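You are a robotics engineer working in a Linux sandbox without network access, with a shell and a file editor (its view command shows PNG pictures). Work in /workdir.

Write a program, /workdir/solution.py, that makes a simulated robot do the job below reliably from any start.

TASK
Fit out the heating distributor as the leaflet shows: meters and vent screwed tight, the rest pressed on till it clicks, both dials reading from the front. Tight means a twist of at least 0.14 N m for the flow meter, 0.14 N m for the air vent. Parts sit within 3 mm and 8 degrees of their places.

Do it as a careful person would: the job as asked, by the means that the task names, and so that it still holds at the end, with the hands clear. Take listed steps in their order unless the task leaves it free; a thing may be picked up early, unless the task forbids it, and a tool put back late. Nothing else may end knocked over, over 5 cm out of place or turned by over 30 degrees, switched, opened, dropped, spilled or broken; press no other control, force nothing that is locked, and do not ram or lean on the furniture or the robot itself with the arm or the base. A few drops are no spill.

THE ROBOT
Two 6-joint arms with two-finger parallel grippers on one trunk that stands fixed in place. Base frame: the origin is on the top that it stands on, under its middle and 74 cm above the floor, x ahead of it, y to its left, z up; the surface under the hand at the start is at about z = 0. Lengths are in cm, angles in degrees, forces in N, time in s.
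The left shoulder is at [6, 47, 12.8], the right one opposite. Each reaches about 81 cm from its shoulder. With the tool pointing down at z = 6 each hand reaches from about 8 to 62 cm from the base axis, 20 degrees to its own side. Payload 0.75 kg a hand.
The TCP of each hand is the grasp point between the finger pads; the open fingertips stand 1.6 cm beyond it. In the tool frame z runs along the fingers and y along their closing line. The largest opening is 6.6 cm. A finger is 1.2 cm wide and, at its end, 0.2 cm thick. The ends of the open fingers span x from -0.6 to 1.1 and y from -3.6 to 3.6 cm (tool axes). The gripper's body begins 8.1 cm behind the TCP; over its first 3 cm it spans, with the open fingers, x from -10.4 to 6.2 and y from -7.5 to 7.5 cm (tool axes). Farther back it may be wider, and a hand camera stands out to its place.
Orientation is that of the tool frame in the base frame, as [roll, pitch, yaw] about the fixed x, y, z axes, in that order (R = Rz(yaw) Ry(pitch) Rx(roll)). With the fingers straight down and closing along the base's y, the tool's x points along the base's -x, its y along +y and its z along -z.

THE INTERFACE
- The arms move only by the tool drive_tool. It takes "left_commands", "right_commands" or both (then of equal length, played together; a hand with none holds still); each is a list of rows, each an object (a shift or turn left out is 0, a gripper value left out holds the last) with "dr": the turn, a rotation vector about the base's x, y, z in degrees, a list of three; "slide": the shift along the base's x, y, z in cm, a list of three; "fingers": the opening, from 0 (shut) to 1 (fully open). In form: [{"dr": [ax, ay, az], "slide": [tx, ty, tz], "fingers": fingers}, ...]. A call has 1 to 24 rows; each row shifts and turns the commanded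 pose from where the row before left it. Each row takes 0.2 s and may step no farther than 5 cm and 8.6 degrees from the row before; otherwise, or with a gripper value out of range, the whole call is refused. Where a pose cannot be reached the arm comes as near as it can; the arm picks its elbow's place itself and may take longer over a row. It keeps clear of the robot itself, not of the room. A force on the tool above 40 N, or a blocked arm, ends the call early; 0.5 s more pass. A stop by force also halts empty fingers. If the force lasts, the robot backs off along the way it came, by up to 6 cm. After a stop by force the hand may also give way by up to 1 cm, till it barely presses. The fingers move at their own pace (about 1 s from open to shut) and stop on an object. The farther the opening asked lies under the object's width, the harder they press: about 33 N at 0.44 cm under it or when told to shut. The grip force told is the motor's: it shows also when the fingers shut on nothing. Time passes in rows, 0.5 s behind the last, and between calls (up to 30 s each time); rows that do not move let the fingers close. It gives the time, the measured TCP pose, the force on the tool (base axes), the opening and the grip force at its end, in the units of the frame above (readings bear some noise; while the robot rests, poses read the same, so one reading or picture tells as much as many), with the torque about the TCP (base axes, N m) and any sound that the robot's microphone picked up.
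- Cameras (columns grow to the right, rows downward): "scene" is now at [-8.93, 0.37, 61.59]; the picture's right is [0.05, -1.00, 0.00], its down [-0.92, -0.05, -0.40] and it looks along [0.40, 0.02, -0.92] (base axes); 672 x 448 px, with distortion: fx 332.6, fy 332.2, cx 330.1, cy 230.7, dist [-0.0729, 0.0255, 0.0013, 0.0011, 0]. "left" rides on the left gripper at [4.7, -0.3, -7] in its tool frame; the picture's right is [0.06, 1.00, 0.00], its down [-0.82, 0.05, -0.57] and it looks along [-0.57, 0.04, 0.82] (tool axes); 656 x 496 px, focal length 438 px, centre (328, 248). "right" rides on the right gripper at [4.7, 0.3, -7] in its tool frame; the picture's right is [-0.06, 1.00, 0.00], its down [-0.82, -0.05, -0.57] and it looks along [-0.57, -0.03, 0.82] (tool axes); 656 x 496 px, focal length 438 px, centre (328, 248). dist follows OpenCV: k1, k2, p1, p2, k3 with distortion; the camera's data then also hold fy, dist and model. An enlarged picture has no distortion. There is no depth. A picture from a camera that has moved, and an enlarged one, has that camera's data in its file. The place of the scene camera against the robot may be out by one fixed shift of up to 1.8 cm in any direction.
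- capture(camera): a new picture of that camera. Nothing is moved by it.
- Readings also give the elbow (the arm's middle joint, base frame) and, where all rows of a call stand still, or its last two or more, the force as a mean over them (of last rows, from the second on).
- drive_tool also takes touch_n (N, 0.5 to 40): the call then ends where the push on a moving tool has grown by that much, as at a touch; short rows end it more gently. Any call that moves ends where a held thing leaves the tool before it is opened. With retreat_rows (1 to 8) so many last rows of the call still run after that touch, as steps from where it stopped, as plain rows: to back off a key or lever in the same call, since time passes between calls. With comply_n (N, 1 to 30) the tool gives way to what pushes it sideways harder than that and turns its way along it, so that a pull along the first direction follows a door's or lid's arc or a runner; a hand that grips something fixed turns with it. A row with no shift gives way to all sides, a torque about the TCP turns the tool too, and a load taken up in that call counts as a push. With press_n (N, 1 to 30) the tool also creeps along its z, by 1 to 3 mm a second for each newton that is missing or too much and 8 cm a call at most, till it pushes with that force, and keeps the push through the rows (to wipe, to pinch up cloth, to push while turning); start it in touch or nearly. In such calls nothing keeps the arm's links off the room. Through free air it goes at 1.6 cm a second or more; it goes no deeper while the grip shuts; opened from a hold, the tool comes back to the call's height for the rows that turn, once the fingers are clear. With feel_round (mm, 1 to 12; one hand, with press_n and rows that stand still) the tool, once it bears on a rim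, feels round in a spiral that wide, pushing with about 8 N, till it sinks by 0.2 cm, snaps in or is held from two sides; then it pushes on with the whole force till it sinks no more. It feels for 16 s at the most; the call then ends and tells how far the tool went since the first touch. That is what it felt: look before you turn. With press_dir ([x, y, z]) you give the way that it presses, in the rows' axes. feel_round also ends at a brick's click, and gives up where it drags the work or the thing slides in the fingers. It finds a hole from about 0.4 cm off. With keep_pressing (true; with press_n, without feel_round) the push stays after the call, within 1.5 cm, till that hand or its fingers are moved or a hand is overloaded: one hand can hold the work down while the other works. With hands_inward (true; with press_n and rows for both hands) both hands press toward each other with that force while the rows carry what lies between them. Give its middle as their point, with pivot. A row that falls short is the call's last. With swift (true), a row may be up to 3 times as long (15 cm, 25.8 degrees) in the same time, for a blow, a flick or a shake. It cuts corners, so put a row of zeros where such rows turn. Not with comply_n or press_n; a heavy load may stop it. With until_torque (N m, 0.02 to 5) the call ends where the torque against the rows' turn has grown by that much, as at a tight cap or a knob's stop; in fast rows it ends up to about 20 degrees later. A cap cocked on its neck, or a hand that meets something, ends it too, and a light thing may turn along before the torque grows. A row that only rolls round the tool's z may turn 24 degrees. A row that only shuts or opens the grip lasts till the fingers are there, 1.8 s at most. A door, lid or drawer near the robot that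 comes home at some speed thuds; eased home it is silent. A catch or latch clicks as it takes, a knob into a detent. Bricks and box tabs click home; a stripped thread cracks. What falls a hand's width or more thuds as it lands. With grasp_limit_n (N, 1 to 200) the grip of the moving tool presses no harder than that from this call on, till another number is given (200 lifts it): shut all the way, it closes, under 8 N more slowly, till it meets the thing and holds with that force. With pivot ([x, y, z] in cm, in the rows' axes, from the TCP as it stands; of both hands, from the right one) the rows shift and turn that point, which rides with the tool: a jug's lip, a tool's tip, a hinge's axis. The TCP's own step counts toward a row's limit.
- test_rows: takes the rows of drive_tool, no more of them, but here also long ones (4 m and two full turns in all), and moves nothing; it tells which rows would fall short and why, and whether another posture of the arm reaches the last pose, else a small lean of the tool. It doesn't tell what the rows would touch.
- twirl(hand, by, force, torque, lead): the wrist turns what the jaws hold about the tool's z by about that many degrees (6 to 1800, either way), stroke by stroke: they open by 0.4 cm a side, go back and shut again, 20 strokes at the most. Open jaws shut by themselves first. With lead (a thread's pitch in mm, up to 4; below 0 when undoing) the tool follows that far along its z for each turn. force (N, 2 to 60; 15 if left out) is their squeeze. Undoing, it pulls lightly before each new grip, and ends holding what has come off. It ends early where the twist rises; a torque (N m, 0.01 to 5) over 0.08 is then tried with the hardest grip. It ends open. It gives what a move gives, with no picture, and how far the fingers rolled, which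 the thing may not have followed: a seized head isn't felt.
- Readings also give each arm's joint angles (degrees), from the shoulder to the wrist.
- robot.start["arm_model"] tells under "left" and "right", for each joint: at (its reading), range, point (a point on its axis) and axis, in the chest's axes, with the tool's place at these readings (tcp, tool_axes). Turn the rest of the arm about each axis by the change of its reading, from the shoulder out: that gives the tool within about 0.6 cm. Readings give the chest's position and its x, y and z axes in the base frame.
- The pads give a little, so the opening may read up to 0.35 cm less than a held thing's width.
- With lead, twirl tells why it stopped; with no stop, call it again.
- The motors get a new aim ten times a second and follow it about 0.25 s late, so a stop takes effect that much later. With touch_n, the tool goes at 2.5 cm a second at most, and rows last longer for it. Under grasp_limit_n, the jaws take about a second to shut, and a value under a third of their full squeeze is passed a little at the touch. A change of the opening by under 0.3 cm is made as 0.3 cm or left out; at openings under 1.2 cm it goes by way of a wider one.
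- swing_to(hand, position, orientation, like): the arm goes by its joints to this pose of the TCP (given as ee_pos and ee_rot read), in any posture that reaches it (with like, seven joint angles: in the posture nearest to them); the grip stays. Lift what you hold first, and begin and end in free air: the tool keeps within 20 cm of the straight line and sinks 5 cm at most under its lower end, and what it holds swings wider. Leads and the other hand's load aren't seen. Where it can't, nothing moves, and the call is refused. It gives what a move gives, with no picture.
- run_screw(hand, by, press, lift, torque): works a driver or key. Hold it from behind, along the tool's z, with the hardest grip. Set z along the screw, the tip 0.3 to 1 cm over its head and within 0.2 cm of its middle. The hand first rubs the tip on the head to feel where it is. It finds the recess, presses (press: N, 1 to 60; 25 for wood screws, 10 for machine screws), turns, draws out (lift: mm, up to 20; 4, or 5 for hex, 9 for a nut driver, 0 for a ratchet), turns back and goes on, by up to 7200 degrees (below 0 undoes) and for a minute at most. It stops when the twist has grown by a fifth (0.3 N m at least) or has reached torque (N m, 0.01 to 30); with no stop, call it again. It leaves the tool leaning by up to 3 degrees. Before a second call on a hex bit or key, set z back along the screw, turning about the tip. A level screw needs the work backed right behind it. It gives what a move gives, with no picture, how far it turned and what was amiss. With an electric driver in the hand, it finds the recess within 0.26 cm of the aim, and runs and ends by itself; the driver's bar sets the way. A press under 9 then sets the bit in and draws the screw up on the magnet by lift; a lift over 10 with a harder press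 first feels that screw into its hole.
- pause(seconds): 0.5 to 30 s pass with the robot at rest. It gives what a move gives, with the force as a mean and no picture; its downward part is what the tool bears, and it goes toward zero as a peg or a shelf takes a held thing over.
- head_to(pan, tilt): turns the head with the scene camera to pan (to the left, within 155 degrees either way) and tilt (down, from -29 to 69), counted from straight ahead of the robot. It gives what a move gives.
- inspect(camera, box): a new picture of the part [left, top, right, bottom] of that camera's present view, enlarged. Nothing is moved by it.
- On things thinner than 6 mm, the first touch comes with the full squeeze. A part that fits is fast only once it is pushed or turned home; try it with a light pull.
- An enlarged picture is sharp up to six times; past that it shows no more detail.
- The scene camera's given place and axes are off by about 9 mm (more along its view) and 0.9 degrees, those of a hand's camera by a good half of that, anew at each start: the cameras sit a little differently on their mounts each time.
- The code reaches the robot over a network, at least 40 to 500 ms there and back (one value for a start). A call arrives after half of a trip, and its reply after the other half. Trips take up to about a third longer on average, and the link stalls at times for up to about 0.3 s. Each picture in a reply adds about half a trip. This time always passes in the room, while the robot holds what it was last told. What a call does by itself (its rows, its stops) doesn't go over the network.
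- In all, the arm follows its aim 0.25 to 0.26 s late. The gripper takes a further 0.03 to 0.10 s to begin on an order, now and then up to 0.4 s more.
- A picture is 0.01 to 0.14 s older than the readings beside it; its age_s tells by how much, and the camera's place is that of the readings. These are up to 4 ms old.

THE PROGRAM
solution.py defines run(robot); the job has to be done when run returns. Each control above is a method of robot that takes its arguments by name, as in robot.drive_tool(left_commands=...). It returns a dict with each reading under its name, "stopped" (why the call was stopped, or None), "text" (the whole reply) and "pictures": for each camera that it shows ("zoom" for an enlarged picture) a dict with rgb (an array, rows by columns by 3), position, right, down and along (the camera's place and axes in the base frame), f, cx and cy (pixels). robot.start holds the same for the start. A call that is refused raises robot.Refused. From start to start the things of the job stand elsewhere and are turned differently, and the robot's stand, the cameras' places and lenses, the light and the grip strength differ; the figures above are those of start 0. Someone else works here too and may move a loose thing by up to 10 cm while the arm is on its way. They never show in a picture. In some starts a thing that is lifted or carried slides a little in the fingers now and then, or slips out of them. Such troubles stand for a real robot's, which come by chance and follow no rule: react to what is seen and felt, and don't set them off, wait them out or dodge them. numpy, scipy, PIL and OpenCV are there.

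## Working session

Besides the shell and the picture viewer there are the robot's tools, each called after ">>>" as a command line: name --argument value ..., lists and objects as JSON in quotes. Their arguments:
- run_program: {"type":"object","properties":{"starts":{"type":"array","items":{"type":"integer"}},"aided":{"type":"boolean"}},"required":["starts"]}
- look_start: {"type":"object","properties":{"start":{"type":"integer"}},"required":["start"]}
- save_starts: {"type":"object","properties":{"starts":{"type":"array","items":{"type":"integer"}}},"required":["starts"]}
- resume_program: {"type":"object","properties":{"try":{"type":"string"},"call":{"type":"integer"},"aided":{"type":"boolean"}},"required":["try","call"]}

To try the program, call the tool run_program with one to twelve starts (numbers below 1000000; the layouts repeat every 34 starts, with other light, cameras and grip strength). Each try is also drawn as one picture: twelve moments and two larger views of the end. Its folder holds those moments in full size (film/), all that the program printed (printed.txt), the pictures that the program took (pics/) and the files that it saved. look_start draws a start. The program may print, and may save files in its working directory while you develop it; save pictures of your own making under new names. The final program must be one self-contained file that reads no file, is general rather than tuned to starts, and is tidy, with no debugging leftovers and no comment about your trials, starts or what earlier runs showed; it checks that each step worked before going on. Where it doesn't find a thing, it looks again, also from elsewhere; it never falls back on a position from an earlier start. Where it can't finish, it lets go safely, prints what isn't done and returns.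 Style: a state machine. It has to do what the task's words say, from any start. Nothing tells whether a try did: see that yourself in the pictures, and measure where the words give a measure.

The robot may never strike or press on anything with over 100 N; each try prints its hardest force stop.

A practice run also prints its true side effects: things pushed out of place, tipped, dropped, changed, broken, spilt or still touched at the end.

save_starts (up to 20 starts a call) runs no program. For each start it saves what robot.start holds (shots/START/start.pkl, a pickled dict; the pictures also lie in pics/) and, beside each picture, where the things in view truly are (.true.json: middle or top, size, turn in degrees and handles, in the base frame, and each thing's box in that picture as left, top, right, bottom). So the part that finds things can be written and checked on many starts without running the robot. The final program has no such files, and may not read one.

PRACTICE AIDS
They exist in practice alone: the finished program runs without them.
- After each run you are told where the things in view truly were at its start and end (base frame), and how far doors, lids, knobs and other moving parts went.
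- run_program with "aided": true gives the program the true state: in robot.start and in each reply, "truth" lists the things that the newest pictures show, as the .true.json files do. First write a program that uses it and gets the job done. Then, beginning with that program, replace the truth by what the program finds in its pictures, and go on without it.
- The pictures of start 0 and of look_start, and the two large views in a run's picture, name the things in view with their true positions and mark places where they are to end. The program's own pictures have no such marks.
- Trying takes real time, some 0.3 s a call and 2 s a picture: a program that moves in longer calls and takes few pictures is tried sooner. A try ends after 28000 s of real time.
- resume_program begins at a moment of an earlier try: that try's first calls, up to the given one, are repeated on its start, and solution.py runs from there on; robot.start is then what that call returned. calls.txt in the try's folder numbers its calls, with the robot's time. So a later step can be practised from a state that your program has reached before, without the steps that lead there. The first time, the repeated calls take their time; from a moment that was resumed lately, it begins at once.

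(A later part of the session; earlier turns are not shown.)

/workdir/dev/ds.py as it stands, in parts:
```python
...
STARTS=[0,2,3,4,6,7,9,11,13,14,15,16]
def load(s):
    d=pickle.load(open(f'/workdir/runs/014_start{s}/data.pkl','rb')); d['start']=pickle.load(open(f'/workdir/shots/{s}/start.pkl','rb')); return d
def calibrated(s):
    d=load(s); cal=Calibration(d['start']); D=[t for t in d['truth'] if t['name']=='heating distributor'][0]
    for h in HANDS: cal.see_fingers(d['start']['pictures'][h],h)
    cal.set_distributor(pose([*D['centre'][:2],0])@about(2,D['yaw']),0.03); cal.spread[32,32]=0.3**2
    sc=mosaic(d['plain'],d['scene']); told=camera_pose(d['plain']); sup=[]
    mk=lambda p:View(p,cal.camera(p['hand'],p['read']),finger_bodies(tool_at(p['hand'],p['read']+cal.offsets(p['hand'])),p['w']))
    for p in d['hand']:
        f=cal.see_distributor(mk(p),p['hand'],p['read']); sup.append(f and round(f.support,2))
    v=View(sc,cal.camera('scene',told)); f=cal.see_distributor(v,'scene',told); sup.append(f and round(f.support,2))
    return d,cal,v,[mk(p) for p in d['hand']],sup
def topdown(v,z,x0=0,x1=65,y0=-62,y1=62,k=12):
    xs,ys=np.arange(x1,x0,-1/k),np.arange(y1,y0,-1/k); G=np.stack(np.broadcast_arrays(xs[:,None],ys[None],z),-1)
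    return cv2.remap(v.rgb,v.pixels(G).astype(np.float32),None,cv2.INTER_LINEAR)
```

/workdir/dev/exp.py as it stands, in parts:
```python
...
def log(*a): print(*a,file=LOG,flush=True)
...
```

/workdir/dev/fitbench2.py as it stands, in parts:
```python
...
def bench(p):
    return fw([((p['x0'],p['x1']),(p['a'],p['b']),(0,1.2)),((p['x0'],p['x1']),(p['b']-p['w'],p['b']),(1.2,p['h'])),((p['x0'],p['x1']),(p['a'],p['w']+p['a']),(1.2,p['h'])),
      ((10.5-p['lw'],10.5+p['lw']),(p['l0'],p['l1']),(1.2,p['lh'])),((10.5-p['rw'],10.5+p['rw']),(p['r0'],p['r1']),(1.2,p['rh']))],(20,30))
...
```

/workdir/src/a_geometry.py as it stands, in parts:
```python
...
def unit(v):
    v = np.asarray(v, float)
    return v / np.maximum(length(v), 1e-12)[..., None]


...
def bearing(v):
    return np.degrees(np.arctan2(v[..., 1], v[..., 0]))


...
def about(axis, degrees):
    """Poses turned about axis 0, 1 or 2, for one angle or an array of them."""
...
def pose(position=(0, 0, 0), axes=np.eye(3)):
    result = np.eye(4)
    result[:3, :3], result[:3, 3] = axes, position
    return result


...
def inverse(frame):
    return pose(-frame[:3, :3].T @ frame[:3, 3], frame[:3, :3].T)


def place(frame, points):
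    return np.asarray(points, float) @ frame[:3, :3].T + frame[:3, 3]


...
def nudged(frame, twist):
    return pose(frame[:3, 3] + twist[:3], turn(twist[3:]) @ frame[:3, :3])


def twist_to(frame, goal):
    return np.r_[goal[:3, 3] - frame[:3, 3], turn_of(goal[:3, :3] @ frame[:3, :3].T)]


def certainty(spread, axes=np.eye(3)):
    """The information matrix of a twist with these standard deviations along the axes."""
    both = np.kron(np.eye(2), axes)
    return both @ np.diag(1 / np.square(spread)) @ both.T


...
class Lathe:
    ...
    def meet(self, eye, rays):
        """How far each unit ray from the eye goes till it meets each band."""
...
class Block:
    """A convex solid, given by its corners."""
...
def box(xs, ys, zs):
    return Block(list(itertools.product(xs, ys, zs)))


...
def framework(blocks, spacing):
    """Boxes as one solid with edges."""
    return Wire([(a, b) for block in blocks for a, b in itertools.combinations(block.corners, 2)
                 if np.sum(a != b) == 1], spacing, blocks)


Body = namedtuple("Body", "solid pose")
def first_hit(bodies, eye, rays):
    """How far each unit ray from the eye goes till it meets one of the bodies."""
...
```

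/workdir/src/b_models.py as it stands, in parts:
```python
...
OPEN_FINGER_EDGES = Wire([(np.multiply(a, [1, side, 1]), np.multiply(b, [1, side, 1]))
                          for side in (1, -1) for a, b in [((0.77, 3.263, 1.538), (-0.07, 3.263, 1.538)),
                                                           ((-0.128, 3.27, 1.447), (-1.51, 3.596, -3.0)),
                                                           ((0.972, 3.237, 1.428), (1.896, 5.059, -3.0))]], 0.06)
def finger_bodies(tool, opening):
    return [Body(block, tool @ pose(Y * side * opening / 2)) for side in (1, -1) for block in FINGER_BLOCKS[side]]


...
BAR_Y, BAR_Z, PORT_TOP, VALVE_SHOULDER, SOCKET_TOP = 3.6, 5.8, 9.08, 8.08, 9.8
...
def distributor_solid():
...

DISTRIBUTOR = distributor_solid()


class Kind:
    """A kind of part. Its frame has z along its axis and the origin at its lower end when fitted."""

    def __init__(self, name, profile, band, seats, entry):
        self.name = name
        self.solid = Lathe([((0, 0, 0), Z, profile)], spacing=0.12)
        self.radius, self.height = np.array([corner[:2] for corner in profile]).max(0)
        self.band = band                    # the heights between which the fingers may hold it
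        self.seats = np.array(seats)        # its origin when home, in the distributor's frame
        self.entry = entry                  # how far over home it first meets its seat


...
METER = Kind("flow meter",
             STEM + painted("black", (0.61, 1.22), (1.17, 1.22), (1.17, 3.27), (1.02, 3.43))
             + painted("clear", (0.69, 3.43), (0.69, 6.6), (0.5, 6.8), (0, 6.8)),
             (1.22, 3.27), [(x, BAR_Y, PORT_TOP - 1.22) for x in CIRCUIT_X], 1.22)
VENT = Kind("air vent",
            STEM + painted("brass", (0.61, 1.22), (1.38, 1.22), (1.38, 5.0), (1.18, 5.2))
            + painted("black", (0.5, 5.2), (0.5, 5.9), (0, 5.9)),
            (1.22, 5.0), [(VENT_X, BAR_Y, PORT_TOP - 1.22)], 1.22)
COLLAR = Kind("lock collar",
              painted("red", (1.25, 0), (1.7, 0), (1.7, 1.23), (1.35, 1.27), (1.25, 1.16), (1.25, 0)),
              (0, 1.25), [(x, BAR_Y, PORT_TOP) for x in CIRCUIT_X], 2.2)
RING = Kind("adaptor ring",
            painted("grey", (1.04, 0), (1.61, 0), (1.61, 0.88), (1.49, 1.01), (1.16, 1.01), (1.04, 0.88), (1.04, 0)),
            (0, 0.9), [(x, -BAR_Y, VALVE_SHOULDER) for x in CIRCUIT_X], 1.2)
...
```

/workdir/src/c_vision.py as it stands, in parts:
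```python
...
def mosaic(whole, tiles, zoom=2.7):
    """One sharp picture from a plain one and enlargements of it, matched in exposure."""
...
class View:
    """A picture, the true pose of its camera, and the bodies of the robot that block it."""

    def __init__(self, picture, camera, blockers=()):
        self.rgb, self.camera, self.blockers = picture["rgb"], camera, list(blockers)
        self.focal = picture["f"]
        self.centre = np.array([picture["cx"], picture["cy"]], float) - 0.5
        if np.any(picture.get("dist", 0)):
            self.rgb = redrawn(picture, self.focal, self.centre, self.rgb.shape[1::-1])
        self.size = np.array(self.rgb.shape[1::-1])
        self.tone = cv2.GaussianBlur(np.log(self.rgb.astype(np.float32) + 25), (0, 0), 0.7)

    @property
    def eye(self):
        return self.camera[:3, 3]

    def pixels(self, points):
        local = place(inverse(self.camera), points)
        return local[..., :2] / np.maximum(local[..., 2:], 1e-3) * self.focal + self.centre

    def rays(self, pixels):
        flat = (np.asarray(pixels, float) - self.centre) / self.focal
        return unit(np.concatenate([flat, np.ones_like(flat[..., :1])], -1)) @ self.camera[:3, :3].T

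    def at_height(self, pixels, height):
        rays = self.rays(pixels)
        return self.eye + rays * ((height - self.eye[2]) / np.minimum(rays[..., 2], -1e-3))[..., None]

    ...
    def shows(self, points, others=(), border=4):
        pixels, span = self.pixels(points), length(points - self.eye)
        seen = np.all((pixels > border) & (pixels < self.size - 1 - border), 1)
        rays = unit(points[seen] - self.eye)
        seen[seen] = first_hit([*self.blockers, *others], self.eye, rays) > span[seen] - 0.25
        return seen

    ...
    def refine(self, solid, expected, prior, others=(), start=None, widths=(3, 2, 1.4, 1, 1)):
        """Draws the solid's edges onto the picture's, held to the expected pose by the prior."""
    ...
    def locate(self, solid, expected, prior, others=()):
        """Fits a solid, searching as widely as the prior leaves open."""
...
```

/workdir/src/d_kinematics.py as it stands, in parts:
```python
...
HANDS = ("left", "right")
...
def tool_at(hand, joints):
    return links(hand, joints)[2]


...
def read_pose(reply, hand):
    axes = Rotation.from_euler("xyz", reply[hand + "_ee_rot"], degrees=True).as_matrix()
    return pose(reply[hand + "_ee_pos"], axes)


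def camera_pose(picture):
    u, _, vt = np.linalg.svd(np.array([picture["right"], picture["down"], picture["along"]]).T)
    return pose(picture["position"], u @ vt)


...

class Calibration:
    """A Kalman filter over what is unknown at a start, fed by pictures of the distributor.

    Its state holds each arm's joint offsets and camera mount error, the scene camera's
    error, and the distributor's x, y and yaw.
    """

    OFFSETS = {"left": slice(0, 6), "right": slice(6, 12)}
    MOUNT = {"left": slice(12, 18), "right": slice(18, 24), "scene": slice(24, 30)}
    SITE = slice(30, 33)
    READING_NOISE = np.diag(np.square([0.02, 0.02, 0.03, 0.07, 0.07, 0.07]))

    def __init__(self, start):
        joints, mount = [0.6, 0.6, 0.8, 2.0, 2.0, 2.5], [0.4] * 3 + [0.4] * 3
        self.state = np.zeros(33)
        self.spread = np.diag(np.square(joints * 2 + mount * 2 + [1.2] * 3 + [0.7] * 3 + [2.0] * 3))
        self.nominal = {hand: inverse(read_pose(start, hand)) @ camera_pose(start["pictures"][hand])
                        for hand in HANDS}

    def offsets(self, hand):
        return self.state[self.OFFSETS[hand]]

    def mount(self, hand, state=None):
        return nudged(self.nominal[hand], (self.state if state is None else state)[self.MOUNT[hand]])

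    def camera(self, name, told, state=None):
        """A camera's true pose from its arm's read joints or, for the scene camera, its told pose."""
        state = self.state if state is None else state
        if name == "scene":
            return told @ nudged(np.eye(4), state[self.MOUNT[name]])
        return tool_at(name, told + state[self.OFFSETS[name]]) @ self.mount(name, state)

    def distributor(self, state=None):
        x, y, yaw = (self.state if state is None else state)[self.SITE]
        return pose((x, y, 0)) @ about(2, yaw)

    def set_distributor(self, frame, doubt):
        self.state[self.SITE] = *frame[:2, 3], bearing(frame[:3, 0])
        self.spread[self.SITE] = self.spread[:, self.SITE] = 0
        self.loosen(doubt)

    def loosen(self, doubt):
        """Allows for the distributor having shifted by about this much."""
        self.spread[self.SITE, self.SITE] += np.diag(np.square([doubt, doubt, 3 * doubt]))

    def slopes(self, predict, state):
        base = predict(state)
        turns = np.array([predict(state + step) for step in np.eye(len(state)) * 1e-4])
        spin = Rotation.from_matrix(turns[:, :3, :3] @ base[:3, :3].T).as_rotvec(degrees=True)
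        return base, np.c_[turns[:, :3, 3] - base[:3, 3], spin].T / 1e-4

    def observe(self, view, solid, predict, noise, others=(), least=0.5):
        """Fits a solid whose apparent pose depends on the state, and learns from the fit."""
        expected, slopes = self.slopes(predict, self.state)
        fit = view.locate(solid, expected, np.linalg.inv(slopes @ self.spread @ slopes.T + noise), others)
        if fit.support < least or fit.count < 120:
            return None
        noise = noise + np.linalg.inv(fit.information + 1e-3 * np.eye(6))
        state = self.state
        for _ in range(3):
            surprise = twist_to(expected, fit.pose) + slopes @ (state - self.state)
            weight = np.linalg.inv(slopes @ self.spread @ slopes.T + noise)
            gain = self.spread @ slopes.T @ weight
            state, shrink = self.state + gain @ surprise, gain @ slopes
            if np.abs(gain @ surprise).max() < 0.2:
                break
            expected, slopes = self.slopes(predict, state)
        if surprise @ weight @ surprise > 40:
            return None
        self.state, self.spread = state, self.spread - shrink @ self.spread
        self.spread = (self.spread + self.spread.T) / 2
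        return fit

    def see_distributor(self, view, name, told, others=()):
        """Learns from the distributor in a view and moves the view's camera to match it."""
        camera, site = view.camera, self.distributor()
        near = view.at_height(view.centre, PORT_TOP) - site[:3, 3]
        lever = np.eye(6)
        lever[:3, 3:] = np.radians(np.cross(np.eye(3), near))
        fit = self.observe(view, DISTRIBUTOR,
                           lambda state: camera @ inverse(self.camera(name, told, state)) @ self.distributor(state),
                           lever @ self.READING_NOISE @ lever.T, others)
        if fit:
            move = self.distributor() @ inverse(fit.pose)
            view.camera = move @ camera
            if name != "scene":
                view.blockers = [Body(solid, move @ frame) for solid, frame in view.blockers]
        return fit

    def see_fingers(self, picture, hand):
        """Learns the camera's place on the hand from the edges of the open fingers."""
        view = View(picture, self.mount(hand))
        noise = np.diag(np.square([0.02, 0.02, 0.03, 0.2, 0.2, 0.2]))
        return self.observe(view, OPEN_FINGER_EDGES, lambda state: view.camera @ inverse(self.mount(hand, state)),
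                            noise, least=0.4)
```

```bash
cd /workdir && export OMP_NUM_THREADS=1
python3 - <<'E'
s=open('src/b_models.py').read()
s=s.replace('''DISTRIBUTOR = distributor_solid()

''','''DISTRIBUTOR = distributor_solid()

# The bench is the board with its rails and racks and the leaflet behind it. Its frame lies
# on the table under the board's middle, with x toward the leaflet.
BOARD_TOP, BOARD_HALF = 1.2, np.array([14.8, 43.05])
RACK_X, RAIL_Y, RAIL_TOP = 9.47, 42.68, 1.9
BENCH = framework([box((-14.8, 14.8), (-43.05, 43.05), (0, BOARD_TOP)),
                   box((-14.8, 14.8), (42.3, 43.05), (BOARD_TOP, RAIL_TOP)),
                   box((-14.8, 14.8), (-43.05, -42.3), (BOARD_TOP, RAIL_TOP)),
                   box((7.78, 11.16), (19.73, 40.55), (BOARD_TOP, 2.65)),
                   box((7.78, 11.16), (-39.53, -21.0), (BOARD_TOP, 3.48))], 0.5)
LEAFLET = Block([(x, y, z) for y in (-21.1, 21.1) for x, z in ((21.0, 0), (35.0, 26.5), (42.0, 0))])

''')
open('src/b_models.py','w').write(s)
s=open('src/d_kinematics.py').read()
a=s.index('class Calibration:'); s=s[:a]+'''class Calibration:
    """A Kalman filter over what is unknown at a start, fed by pictures of known shapes.

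    Its state holds each arm's joint offsets and camera mount error, the scene camera's
    error, and the x, y and yaw of the distributor and of the bench.
    """

    OFFSETS = {"left": slice(0, 6), "right": slice(6, 12)}
    MOUNT = {"left": slice(12, 18), "right": slice(18, 24), "scene": slice(24, 30)}
    SITE = {DISTRIBUTOR: slice(30, 33), BENCH: slice(33, 36)}
    NOISE = {DISTRIBUTOR: np.diag(np.square([0.02, 0.02, 0.03, 0.07, 0.07, 0.07])),
             BENCH: np.diag(np.square([0.1, 0.1, 0.15, 0.3, 0.3, 0.2]))}

    def __init__(self, start):
        joints, mount = [0.6, 0.6, 0.8, 2.0, 2.0, 2.5], [0.4] * 6
        self.state = np.zeros(36)
        self.spread = np.diag(np.square(joints * 2 + mount * 2 + [1.2] * 3 + [0.7] * 3 + [2.0] * 6))
        self.nominal = {hand: inverse(read_pose(start, hand)) @ camera_pose(start["pictures"][hand])
                        for hand in HANDS}

    def offsets(self, hand):
        return self.state[self.OFFSETS[hand]]

    def mount(self, hand, state=None):
        return nudged(self.nominal[hand], (self.state if state is None else state)[self.MOUNT[hand]])

    def camera(self, name, told, state=None):
        """A camera's true pose from its arm's read joints or, for the scene camera, its told pose."""
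        state = self.state if state is None else state
        if name == "scene":
            return told @ nudged(np.eye(4), state[self.MOUNT[name]])
        return tool_at(name, told + state[self.OFFSETS[name]]) @ self.mount(name, state)

    def site(self, solid, state=None):
        x, y, yaw = (self.state if state is None else state)[self.SITE[solid]]
        return pose((x, y, 0)) @ about(2, yaw)

    def set_site(self, solid, frame, doubt):
        index = self.SITE[solid]
        self.state[index] = *frame[:2, 3], bearing(frame[:3, 0])
        self.spread[index] = self.spread[:, index] = 0
        self.loosen(solid, doubt)

    def loosen(self, solid, doubt):
        """Allows for a solid having shifted by about this much."""
        self.spread[self.SITE[solid], self.SITE[solid]] += np.diag(np.square([doubt, doubt, 2 * doubt]))

    def slopes(self, predict, state):
        base = predict(state)
        turns = np.array([predict(state + step) for step in np.eye(len(state)) * 1e-4])
        spin = Rotation.from_matrix(turns[:, :3, :3] @ base[:3, :3].T).as_rotvec(degrees=True)
        return base, np.c_[turns[:, :3, 3] - base[:3, 3], spin].T / 1e-4

    def observe(self, view, solid, predict, noise, others=(), least=0.5):
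        """Fits a solid whose apparent pose depends on the state, and learns from the fit."""
        expected, slopes = self.slopes(predict, self.state)
        fit = view.locate(solid, expected, np.linalg.inv(slopes @ self.spread @ slopes.T + noise), others)
        if fit.support < least or fit.count < 100:
            return None
        noise = noise + np.linalg.inv(fit.information + 1e-3 * np.eye(6))
        state = self.state
        for _ in range(3):
            surprise = twist_to(expected, fit.pose) + slopes @ (state - self.state)
            weight = np.linalg.inv(slopes @ self.spread @ slopes.T + noise)
            gain = self.spread @ slopes.T @ weight
            state, shrink = self.state + gain @ surprise, gain @ slopes
            if np.abs(gain @ surprise).max() < 0.2:
                break
            expected, slopes = self.slopes(predict, state)
        if surprise @ weight @ surprise > 40:
            return None
        self.state, self.spread = state, self.spread - shrink @ self.spread
        self.spread = (self.spread + self.spread.T) / 2
        return fit

    def see(self, view, solid, others=()):
        """Learns from the distributor or the bench in a view, and updates the view's camera."""
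        camera = view.camera
        near = view.at_height(view.centre, PORT_TOP) - self.site(solid)[:3, 3]
        lever = np.eye(6)
        lever[:3, 3:] = np.radians(np.cross(np.eye(3), near))
        fit = self.observe(view, solid,
                           lambda state: camera @ inverse(self.camera(*view.source, state)) @ self.site(solid, state),
                           lever @ self.NOISE[solid] @ lever.T, others)
        if fit and solid is DISTRIBUTOR and view.source[0] != "scene":
            view.move_to(self.site(solid) @ inverse(fit.pose) @ camera)
        else:
            view.move_to(self.camera(*view.source))
        return fit

    def view(self, picture, name, told, opening=None):
        view = View(picture, self.camera(name, told), (name, told))
        if name != "scene":
            view.riders = finger_bodies(inverse(self.mount(name)), opening)
        return view

    def see_fingers(self, picture, hand):
        """Learns the camera's place on the hand from the edges of the open fingers."""
        view = View(picture, self.mount(hand))
        noise = np.diag(np.square([0.02, 0.02, 0.04, 0.2, 0.2, 0.2]))
        return self.observe(view, OPEN_FINGER_EDGES, lambda state: view.camera @ inverse(self.mount(hand, state)),
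                            noise, least=0.4)


'''
open('src/d_kinematics.py','w').write(s)
s=open('src/c_vision.py').read()
s=s.replace('''    """A picture, the true pose of its camera, and the bodies of the robot that block it."""

    def __init__(self, picture, camera, blockers=()):
        self.rgb, self.camera, self.blockers = picture["rgb"], camera, list(blockers)
''','''    """A picture and the true pose of its camera."""

    def __init__(self, picture, camera, source=None):
        self.rgb, self.camera = picture["rgb"], camera
        self.source = source    # the camera's name and what the robot told of its place
        self.riders = []        # bodies that block the view, in the camera's frame
''')
s=s.replace('''    def pixels(self, points):''','''    @property
    def blockers(self):
        return [Body(solid, self.camera @ frame) for solid, frame in self.riders]

    def pixels(self, points):''')
open('src/c_vision.py','w').write(s)
s=open('src/d_kinematics.py').read()
s=s.replace("view.move_to(self.site(solid) @ inverse(fit.pose) @ camera)","view.camera = self.site(solid) @ inverse(fit.pose) @ camera").replace("view.move_to(self.camera(*view.source))","view.camera = self.camera(*view.source)")
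open('src/d_kinematics.py','w').write(s)
s=open('dev/ds.py').read()
s=s[:s.index("def calibrated")]+'''def calibrated(s):
    d=load(s); cal=Calibration(d['start']); D=[t for t in d['truth'] if t['name']=='heating distributor'][0]
    for h in HANDS: cal.see_fingers(d['start']['pictures'][h],h)
    cal.set_site(DISTRIBUTOR,pose([*D['centre'][:2],0])@about(2,D['yaw']),0.1)
    t=[t for t in d['truth'] if t['name']=='air vent'][0]; cal.set_site(BENCH,pose([*t['centre'][:2],0])@about(2,t['yaw']+90)@pose([-9.47,37.17,0]),0.1); sup=[]
    v=cal.view(mosaic(d['plain'],d['scene']),'scene',camera_pose(d['plain']))
    mk=lambda p:cal.view(p,p['hand'],p['read'],p['w'])
    for w in [v]+d['hand']+[v]:
        w=w if w is v else mk(w); w.camera=cal.camera(*w.source)
        f=cal.see(w,DISTRIBUTOR); g=cal.see(w,BENCH,[Body(DISTRIBUTOR,cal.site(DISTRIBUTOR))]); sup.append('%d/%d'%(f.support*100 if f else 0,g.support*100 if g else 0))
    return d,cal,v,[mk(p) for p in d['hand']],' '.join(sup)
'''
open('dev/ds.py','w').write(s)
E
cat > dev/colstat.py <<'E'
from ds import *
G={'board':np.array([150,128,102.]),'wood':np.array([215,170,105.])}
S={k:[] for k in 'board wood red blue grey white black brass orange clear'.split()}; ratio=[]
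for s in STARTS:
    d,cal,v,hv,sup=calibrated(s); B=cal.site(BENCH); D=Body(DISTRIBUTOR,cal.site(DISTRIBUTOR))
    if s in (0,15): print(s,sup,cal.state[30:])
    parts=[]
    for t in d['truth']:
        k={'flow meter':METER,'air vent':VENT,'lock collar':COLLAR,'adaptor ring':RING}.get(t['name'])
        if k and t['tilt']<3: parts.append(Body(k.solid,pose([*t['centre'][:2],t['foot_top_z'][0]])))
    for w in [v]+hv:
        px=np.random.rand(4000,2)*(w.size-1); R=w.rays(px); col=w.rgb[px[:,1].astype(int),px[:,0].astype(int)].astype(float)
        P=w.at_height(px,1.2); L=place(inverse(B),P); free=np.isinf(first_hit([*w.blockers,D,*parts,Body(LEAFLET,B)],w.eye,R))&(R[:,2]<-0.2)
        bd=free&np.all(np.abs(L[:,:2])<BOARD_HALF-1.5,1); wd=free&~np.all(np.abs(L[:,:2])<BOARD_HALF+1,1)&(abs(L[:,1])<50)&(abs(L[:,0])<25)&(abs(abs(P[:,1])-47)+abs(P[:,0]-6)>22)
        if bd.sum()<100: continue
        gain=np.median(col[bd],0)/G['board']; S['board'].append(col[bd][:200]/gain); S['wood'].append(col[wd][:200]/gain)
        def take(name,pts,oth):
            ok=w.shows(pts,oth); u=w.pixels(pts[ok]).round().astype(int); S[name].append(w.rgb[u[:,1],u[:,0]]/gain)
        take('orange',place(B,[(x,y*RAIL_Y,RAIL_TOP) for x in np.arange(-14,14,1.) for y in (1,-1)]),parts)
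        for t in d['truth']:
            if t['name']=='actuator head':
                c=np.array(t['centre']); pts=c+np.random.randn(60,3)*0.6; take('white',pts,[D])
        for b in parts+[D]:
            T=b.pose
            if b is not D:
                f=w.refine(b.solid,T,certainty([0.2,0.2,0.05,1,1,0.01]),[D])
                if f.support<0.5 or f.count<100: continue
                T=f.pose
            pts=place(T,b.solid.middle+(np.random.rand(3000 if b is D else 300,3)-0.5)*b.solid.size*2); R=unit(pts-w.eye); M=b.solid.meet(place(inverse(T),w.eye),R@T[:3,:3]); hit=np.isfinite(M.min(1)); pa=b.solid.paints[M.argmin(1)]
            for name in set(pa[hit]):
                if name=='grey' and b is D: continue
                m=hit&(pa==name); take(name,(w.eye+R[m]*M.min(1)[m,None])[:80],[x for x in parts+[D] if x is not b]+[Body(BENCH,B)])
def feat(c): l=np.log(c+12); return np.stack([l[...,0]-l[...,1],l[...,2]-l[...,1],l[...,1]],-1)
pickle.dump({k:np.vstack(x) for k,x in S.items()},open('cols.pkl','wb'))
for k,x in S.items():
    x=np.vstack(x); f=feat(x); print(k,len(x),np.median(x,0).round(),np.percentile(f,[5,25,50,75,95],axis=0).T.round(2).tolist())
E
cd dev; python3 colstat.py
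```

```text
0 83/76 81/68 81/0 83/67 82/0 75/66 80/75 74/79 72/56 69/51 71/56 66/58 0/67 66/64 0/59 83/76 [ 29.88   5.82 -90.92  30.94   5.1   -0.97]
15 81/71 80/59 0/0 0/0 74/65 0/69 0/71 0/59 78/70 74/62 77/66 76/62 73/67 78/69 72/60 81/71 [ 31.24  -4.5  -90.85  32.28  -5.28  -0.83]
board 36000 [150. 128. 102.] [[0.07, 0.13, 0.14, 0.16, 0.2], [-0.29, -0.22, -0.2, -0.18, -0.08], [4.2, 4.76, 4.94, 5.05, 5.24]]
wood 34486 [185. 150. 104.] [[0.07, 0.18, 0.2, 0.22, 0.25], [-0.41, -0.37, -0.34, -0.29, -0.07], [4.49, 4.93, 5.09, 5.22, 5.41]]
red 13004 [126.  45.  36.] [[0.47, 0.79, 0.9, 0.99, 1.11], [-0.35, -0.22, -0.16, -0.12, -0.06], [3.31, 3.7, 4.04, 4.31, 4.59]]
blue 873 [ 59.  83. 137.] [[-0.48, -0.38, -0.32, -0.19, 0.06], [0.05, 0.36, 0.44, 0.49, 0.56], [3.79, 4.24, 4.56, 4.8, 5.05]]
grey 9928 [112. 106. 104.] [[-0.01, 0.03, 0.05, 0.08, 0.14], [-0.17, -0.06, -0.02, 0.01, 0.05], [3.9, 4.33, 4.77, 5.01, 5.16]]
white 9701 [208. 199. 193.] [[-0.01, 0.03, 0.05, 0.07, 0.11], [-0.12, -0.07, -0.04, -0.02, 0.05], [4.31, 5.19, 5.35, 5.47, 5.7]]
black 6695 [46. 40. 35.] [[0.02, 0.07, 0.12, 0.17, 0.24], [-0.34, -0.18, -0.09, -0.03, 0.03], [3.6, 3.79, 3.95, 4.14, 4.54]]
brass 11441 [121.  85.  33.] [[0.13, 0.24, 0.28, 0.34, 0.4], [-1.07, -0.86, -0.74, -0.63, -0.31], [4.04, 4.38, 4.57, 4.78, 5.33]]
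orange 1877 [176.  97.  43.] [[0.07, 0.47, 0.58, 0.61, 0.64], [-0.82, -0.73, -0.65, -0.53, -0.07], [4.26, 4.56, 4.69, 4.81, 5.08]]
clear 5391 [118. 103.  99.] [[-0.01, 0.04, 0.08, 0.14, 0.42], [-0.19, -0.09, -0.04, 0.0, 0.05], [4.21, 4.52, 4.74, 4.92, 5.13]]
```

```bash
cd /workdir && ls -la . src dev && wc -l src/*.py dev/*.py && cat mk.sh
```

```text
.:
total 96
drwxr-xr-x  9 agent agent  4096 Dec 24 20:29 .
drwxr-xr-x 22 root  root   4096 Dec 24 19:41 ..
drwxr-xr-x  2 agent agent  4096 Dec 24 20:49 __pycache__
drwxr-xr-x  2 agent agent  4096 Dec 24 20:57 dev
-rwxr-xr-x  1 agent agent    92 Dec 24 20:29 mk.sh
-rw-r--r--  1 agent agent   563 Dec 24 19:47 mont.py
drwxr-xr-x  2 agent agent  4096 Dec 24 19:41 pics
drwxr-xr-x 32 agent agent  4096 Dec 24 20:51 runs
drwxr-xr-x 19 agent agent  4096 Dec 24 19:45 shots
-rw-r--r--  1 agent agent 43357 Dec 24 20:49 solution.py
drwxr-xr-x  2 agent agent  4096 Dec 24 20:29 src
drwxr-xr-x  3 agent agent  4096 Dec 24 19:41 start0

dev:
total 3388
drwxr-xr-x 2 agent agent    4096 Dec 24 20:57 .
drwxr-xr-x 9 agent agent    4096 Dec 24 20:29 ..
-rw-r--r-- 1 agent agent    2983 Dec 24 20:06 base.py
-rw-r--r-- 1 agent agent    1058 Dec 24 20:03 cal.py
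-rw-r--r-- 1 agent agent    1872 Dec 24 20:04 cal2.py
-rw-r--r-- 1 agent agent   27266 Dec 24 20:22 cals.pkl
-rw-r--r-- 1 agent agent   81660 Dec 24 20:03 calsets.pkl
-rw-r--r-- 1 agent agent    1557 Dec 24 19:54 collect1.py
-rw-r--r-- 1 agent agent    1252 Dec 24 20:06 collect2.py
-rw-r--r-- 1 agent agent    1779 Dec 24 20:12 collect3.py
-rw-r--r-- 1 agent agent     859 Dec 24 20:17 collect4.py
-rw-r--r-- 1 agent agent 3106134 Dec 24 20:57 cols.pkl
-rw-r--r-- 1 agent agent    2643 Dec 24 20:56 colstat.py
-rw-r--r-- 1 agent agent   19966 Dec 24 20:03 distfit.pkl
-rw-r--r-- 1 agent agent    1109 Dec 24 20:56 ds.py
-rw-r--r-- 1 agent agent    5894 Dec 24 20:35 exp.py
-rw-r--r-- 1 agent agent    1609 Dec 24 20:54 fitbench.py
-rw-r--r-- 1 agent agent    1844 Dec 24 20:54 fitbench2.py
-rw-r--r-- 1 agent agent     584 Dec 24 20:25 fitdist.py
-rw-r--r-- 1 agent agent    1330 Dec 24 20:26 fitfing.py
-rw-r--r-- 1 agent agent    2181 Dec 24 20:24 fitparts.py
-rw-r--r-- 1 agent agent    2391 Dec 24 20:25 fitparts2.py
-rw-r--r-- 1 agent agent  116237 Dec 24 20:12 fric.pkl
-rw-r--r-- 1 agent agent    2632 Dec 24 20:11 fric.py
-rw-r--r-- 1 agent agent    2059 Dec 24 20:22 lib.py
-rw-r--r-- 1 agent agent       0 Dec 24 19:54 log.txt
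-rw-r--r-- 1 agent agent     956 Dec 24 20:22 t_cal.py
-rw-r--r-- 1 agent agent    6665 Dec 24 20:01 trk.py
-rw-r--r-- 1 agent agent    2288 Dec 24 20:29 x1.py
-rw-r--r-- 1 agent agent    2262 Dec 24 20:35 x2.py
-rw-r--r-- 1 agent agent    1526 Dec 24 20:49 x3.py

src:
total 56
drwxr-xr-x 2 agent agent  4096 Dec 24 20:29 .
drwxr-xr-x 9 agent agent  4096 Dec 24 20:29 ..
-rw-r--r-- 1 agent agent 10599 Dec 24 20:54 a_geometry.py
-rw-r--r-- 1 agent agent  6097 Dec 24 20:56 b_models.py
-rw-r--r-- 1 agent agent  9758 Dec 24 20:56 c_vision.py
-rw-r--r-- 1 agent agent  7881 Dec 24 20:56 d_kinematics.py
-rw-r--r-- 1 agent agent  4744 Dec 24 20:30 e_arm.py
  267 src/a_geometry.py
  107 src/b_models.py
  175 src/c_vision.py
  165 src/d_kinematics.py
   97 src/e_arm.py
   57 dev/base.py
   23 dev/cal.py
   28 dev/cal2.py
   29 dev/collect1.py
   24 dev/collect2.py
   30 dev/collect3.py
   17 dev/collect4.py
   36 dev/colstat.py
   15 dev/ds.py
   79 dev/exp.py
   21 dev/fitbench.py
   17 dev/fitbench2.py
    9 dev/fitdist.py
   20 dev/fitfing.py
   26 dev/fitparts.py
   25 dev/fitparts2.py
   46 dev/fric.py
   32 dev/lib.py
   12 dev/t_cal.py
  116 dev/trk.py
   26 dev/x1.py
   29 dev/x2.py
   19 dev/x3.py
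 1547 total
#!/bin/bash
cd /workdir; cat src/*.py "$@" > solution.py; python3 -m py_compile solution.py
```

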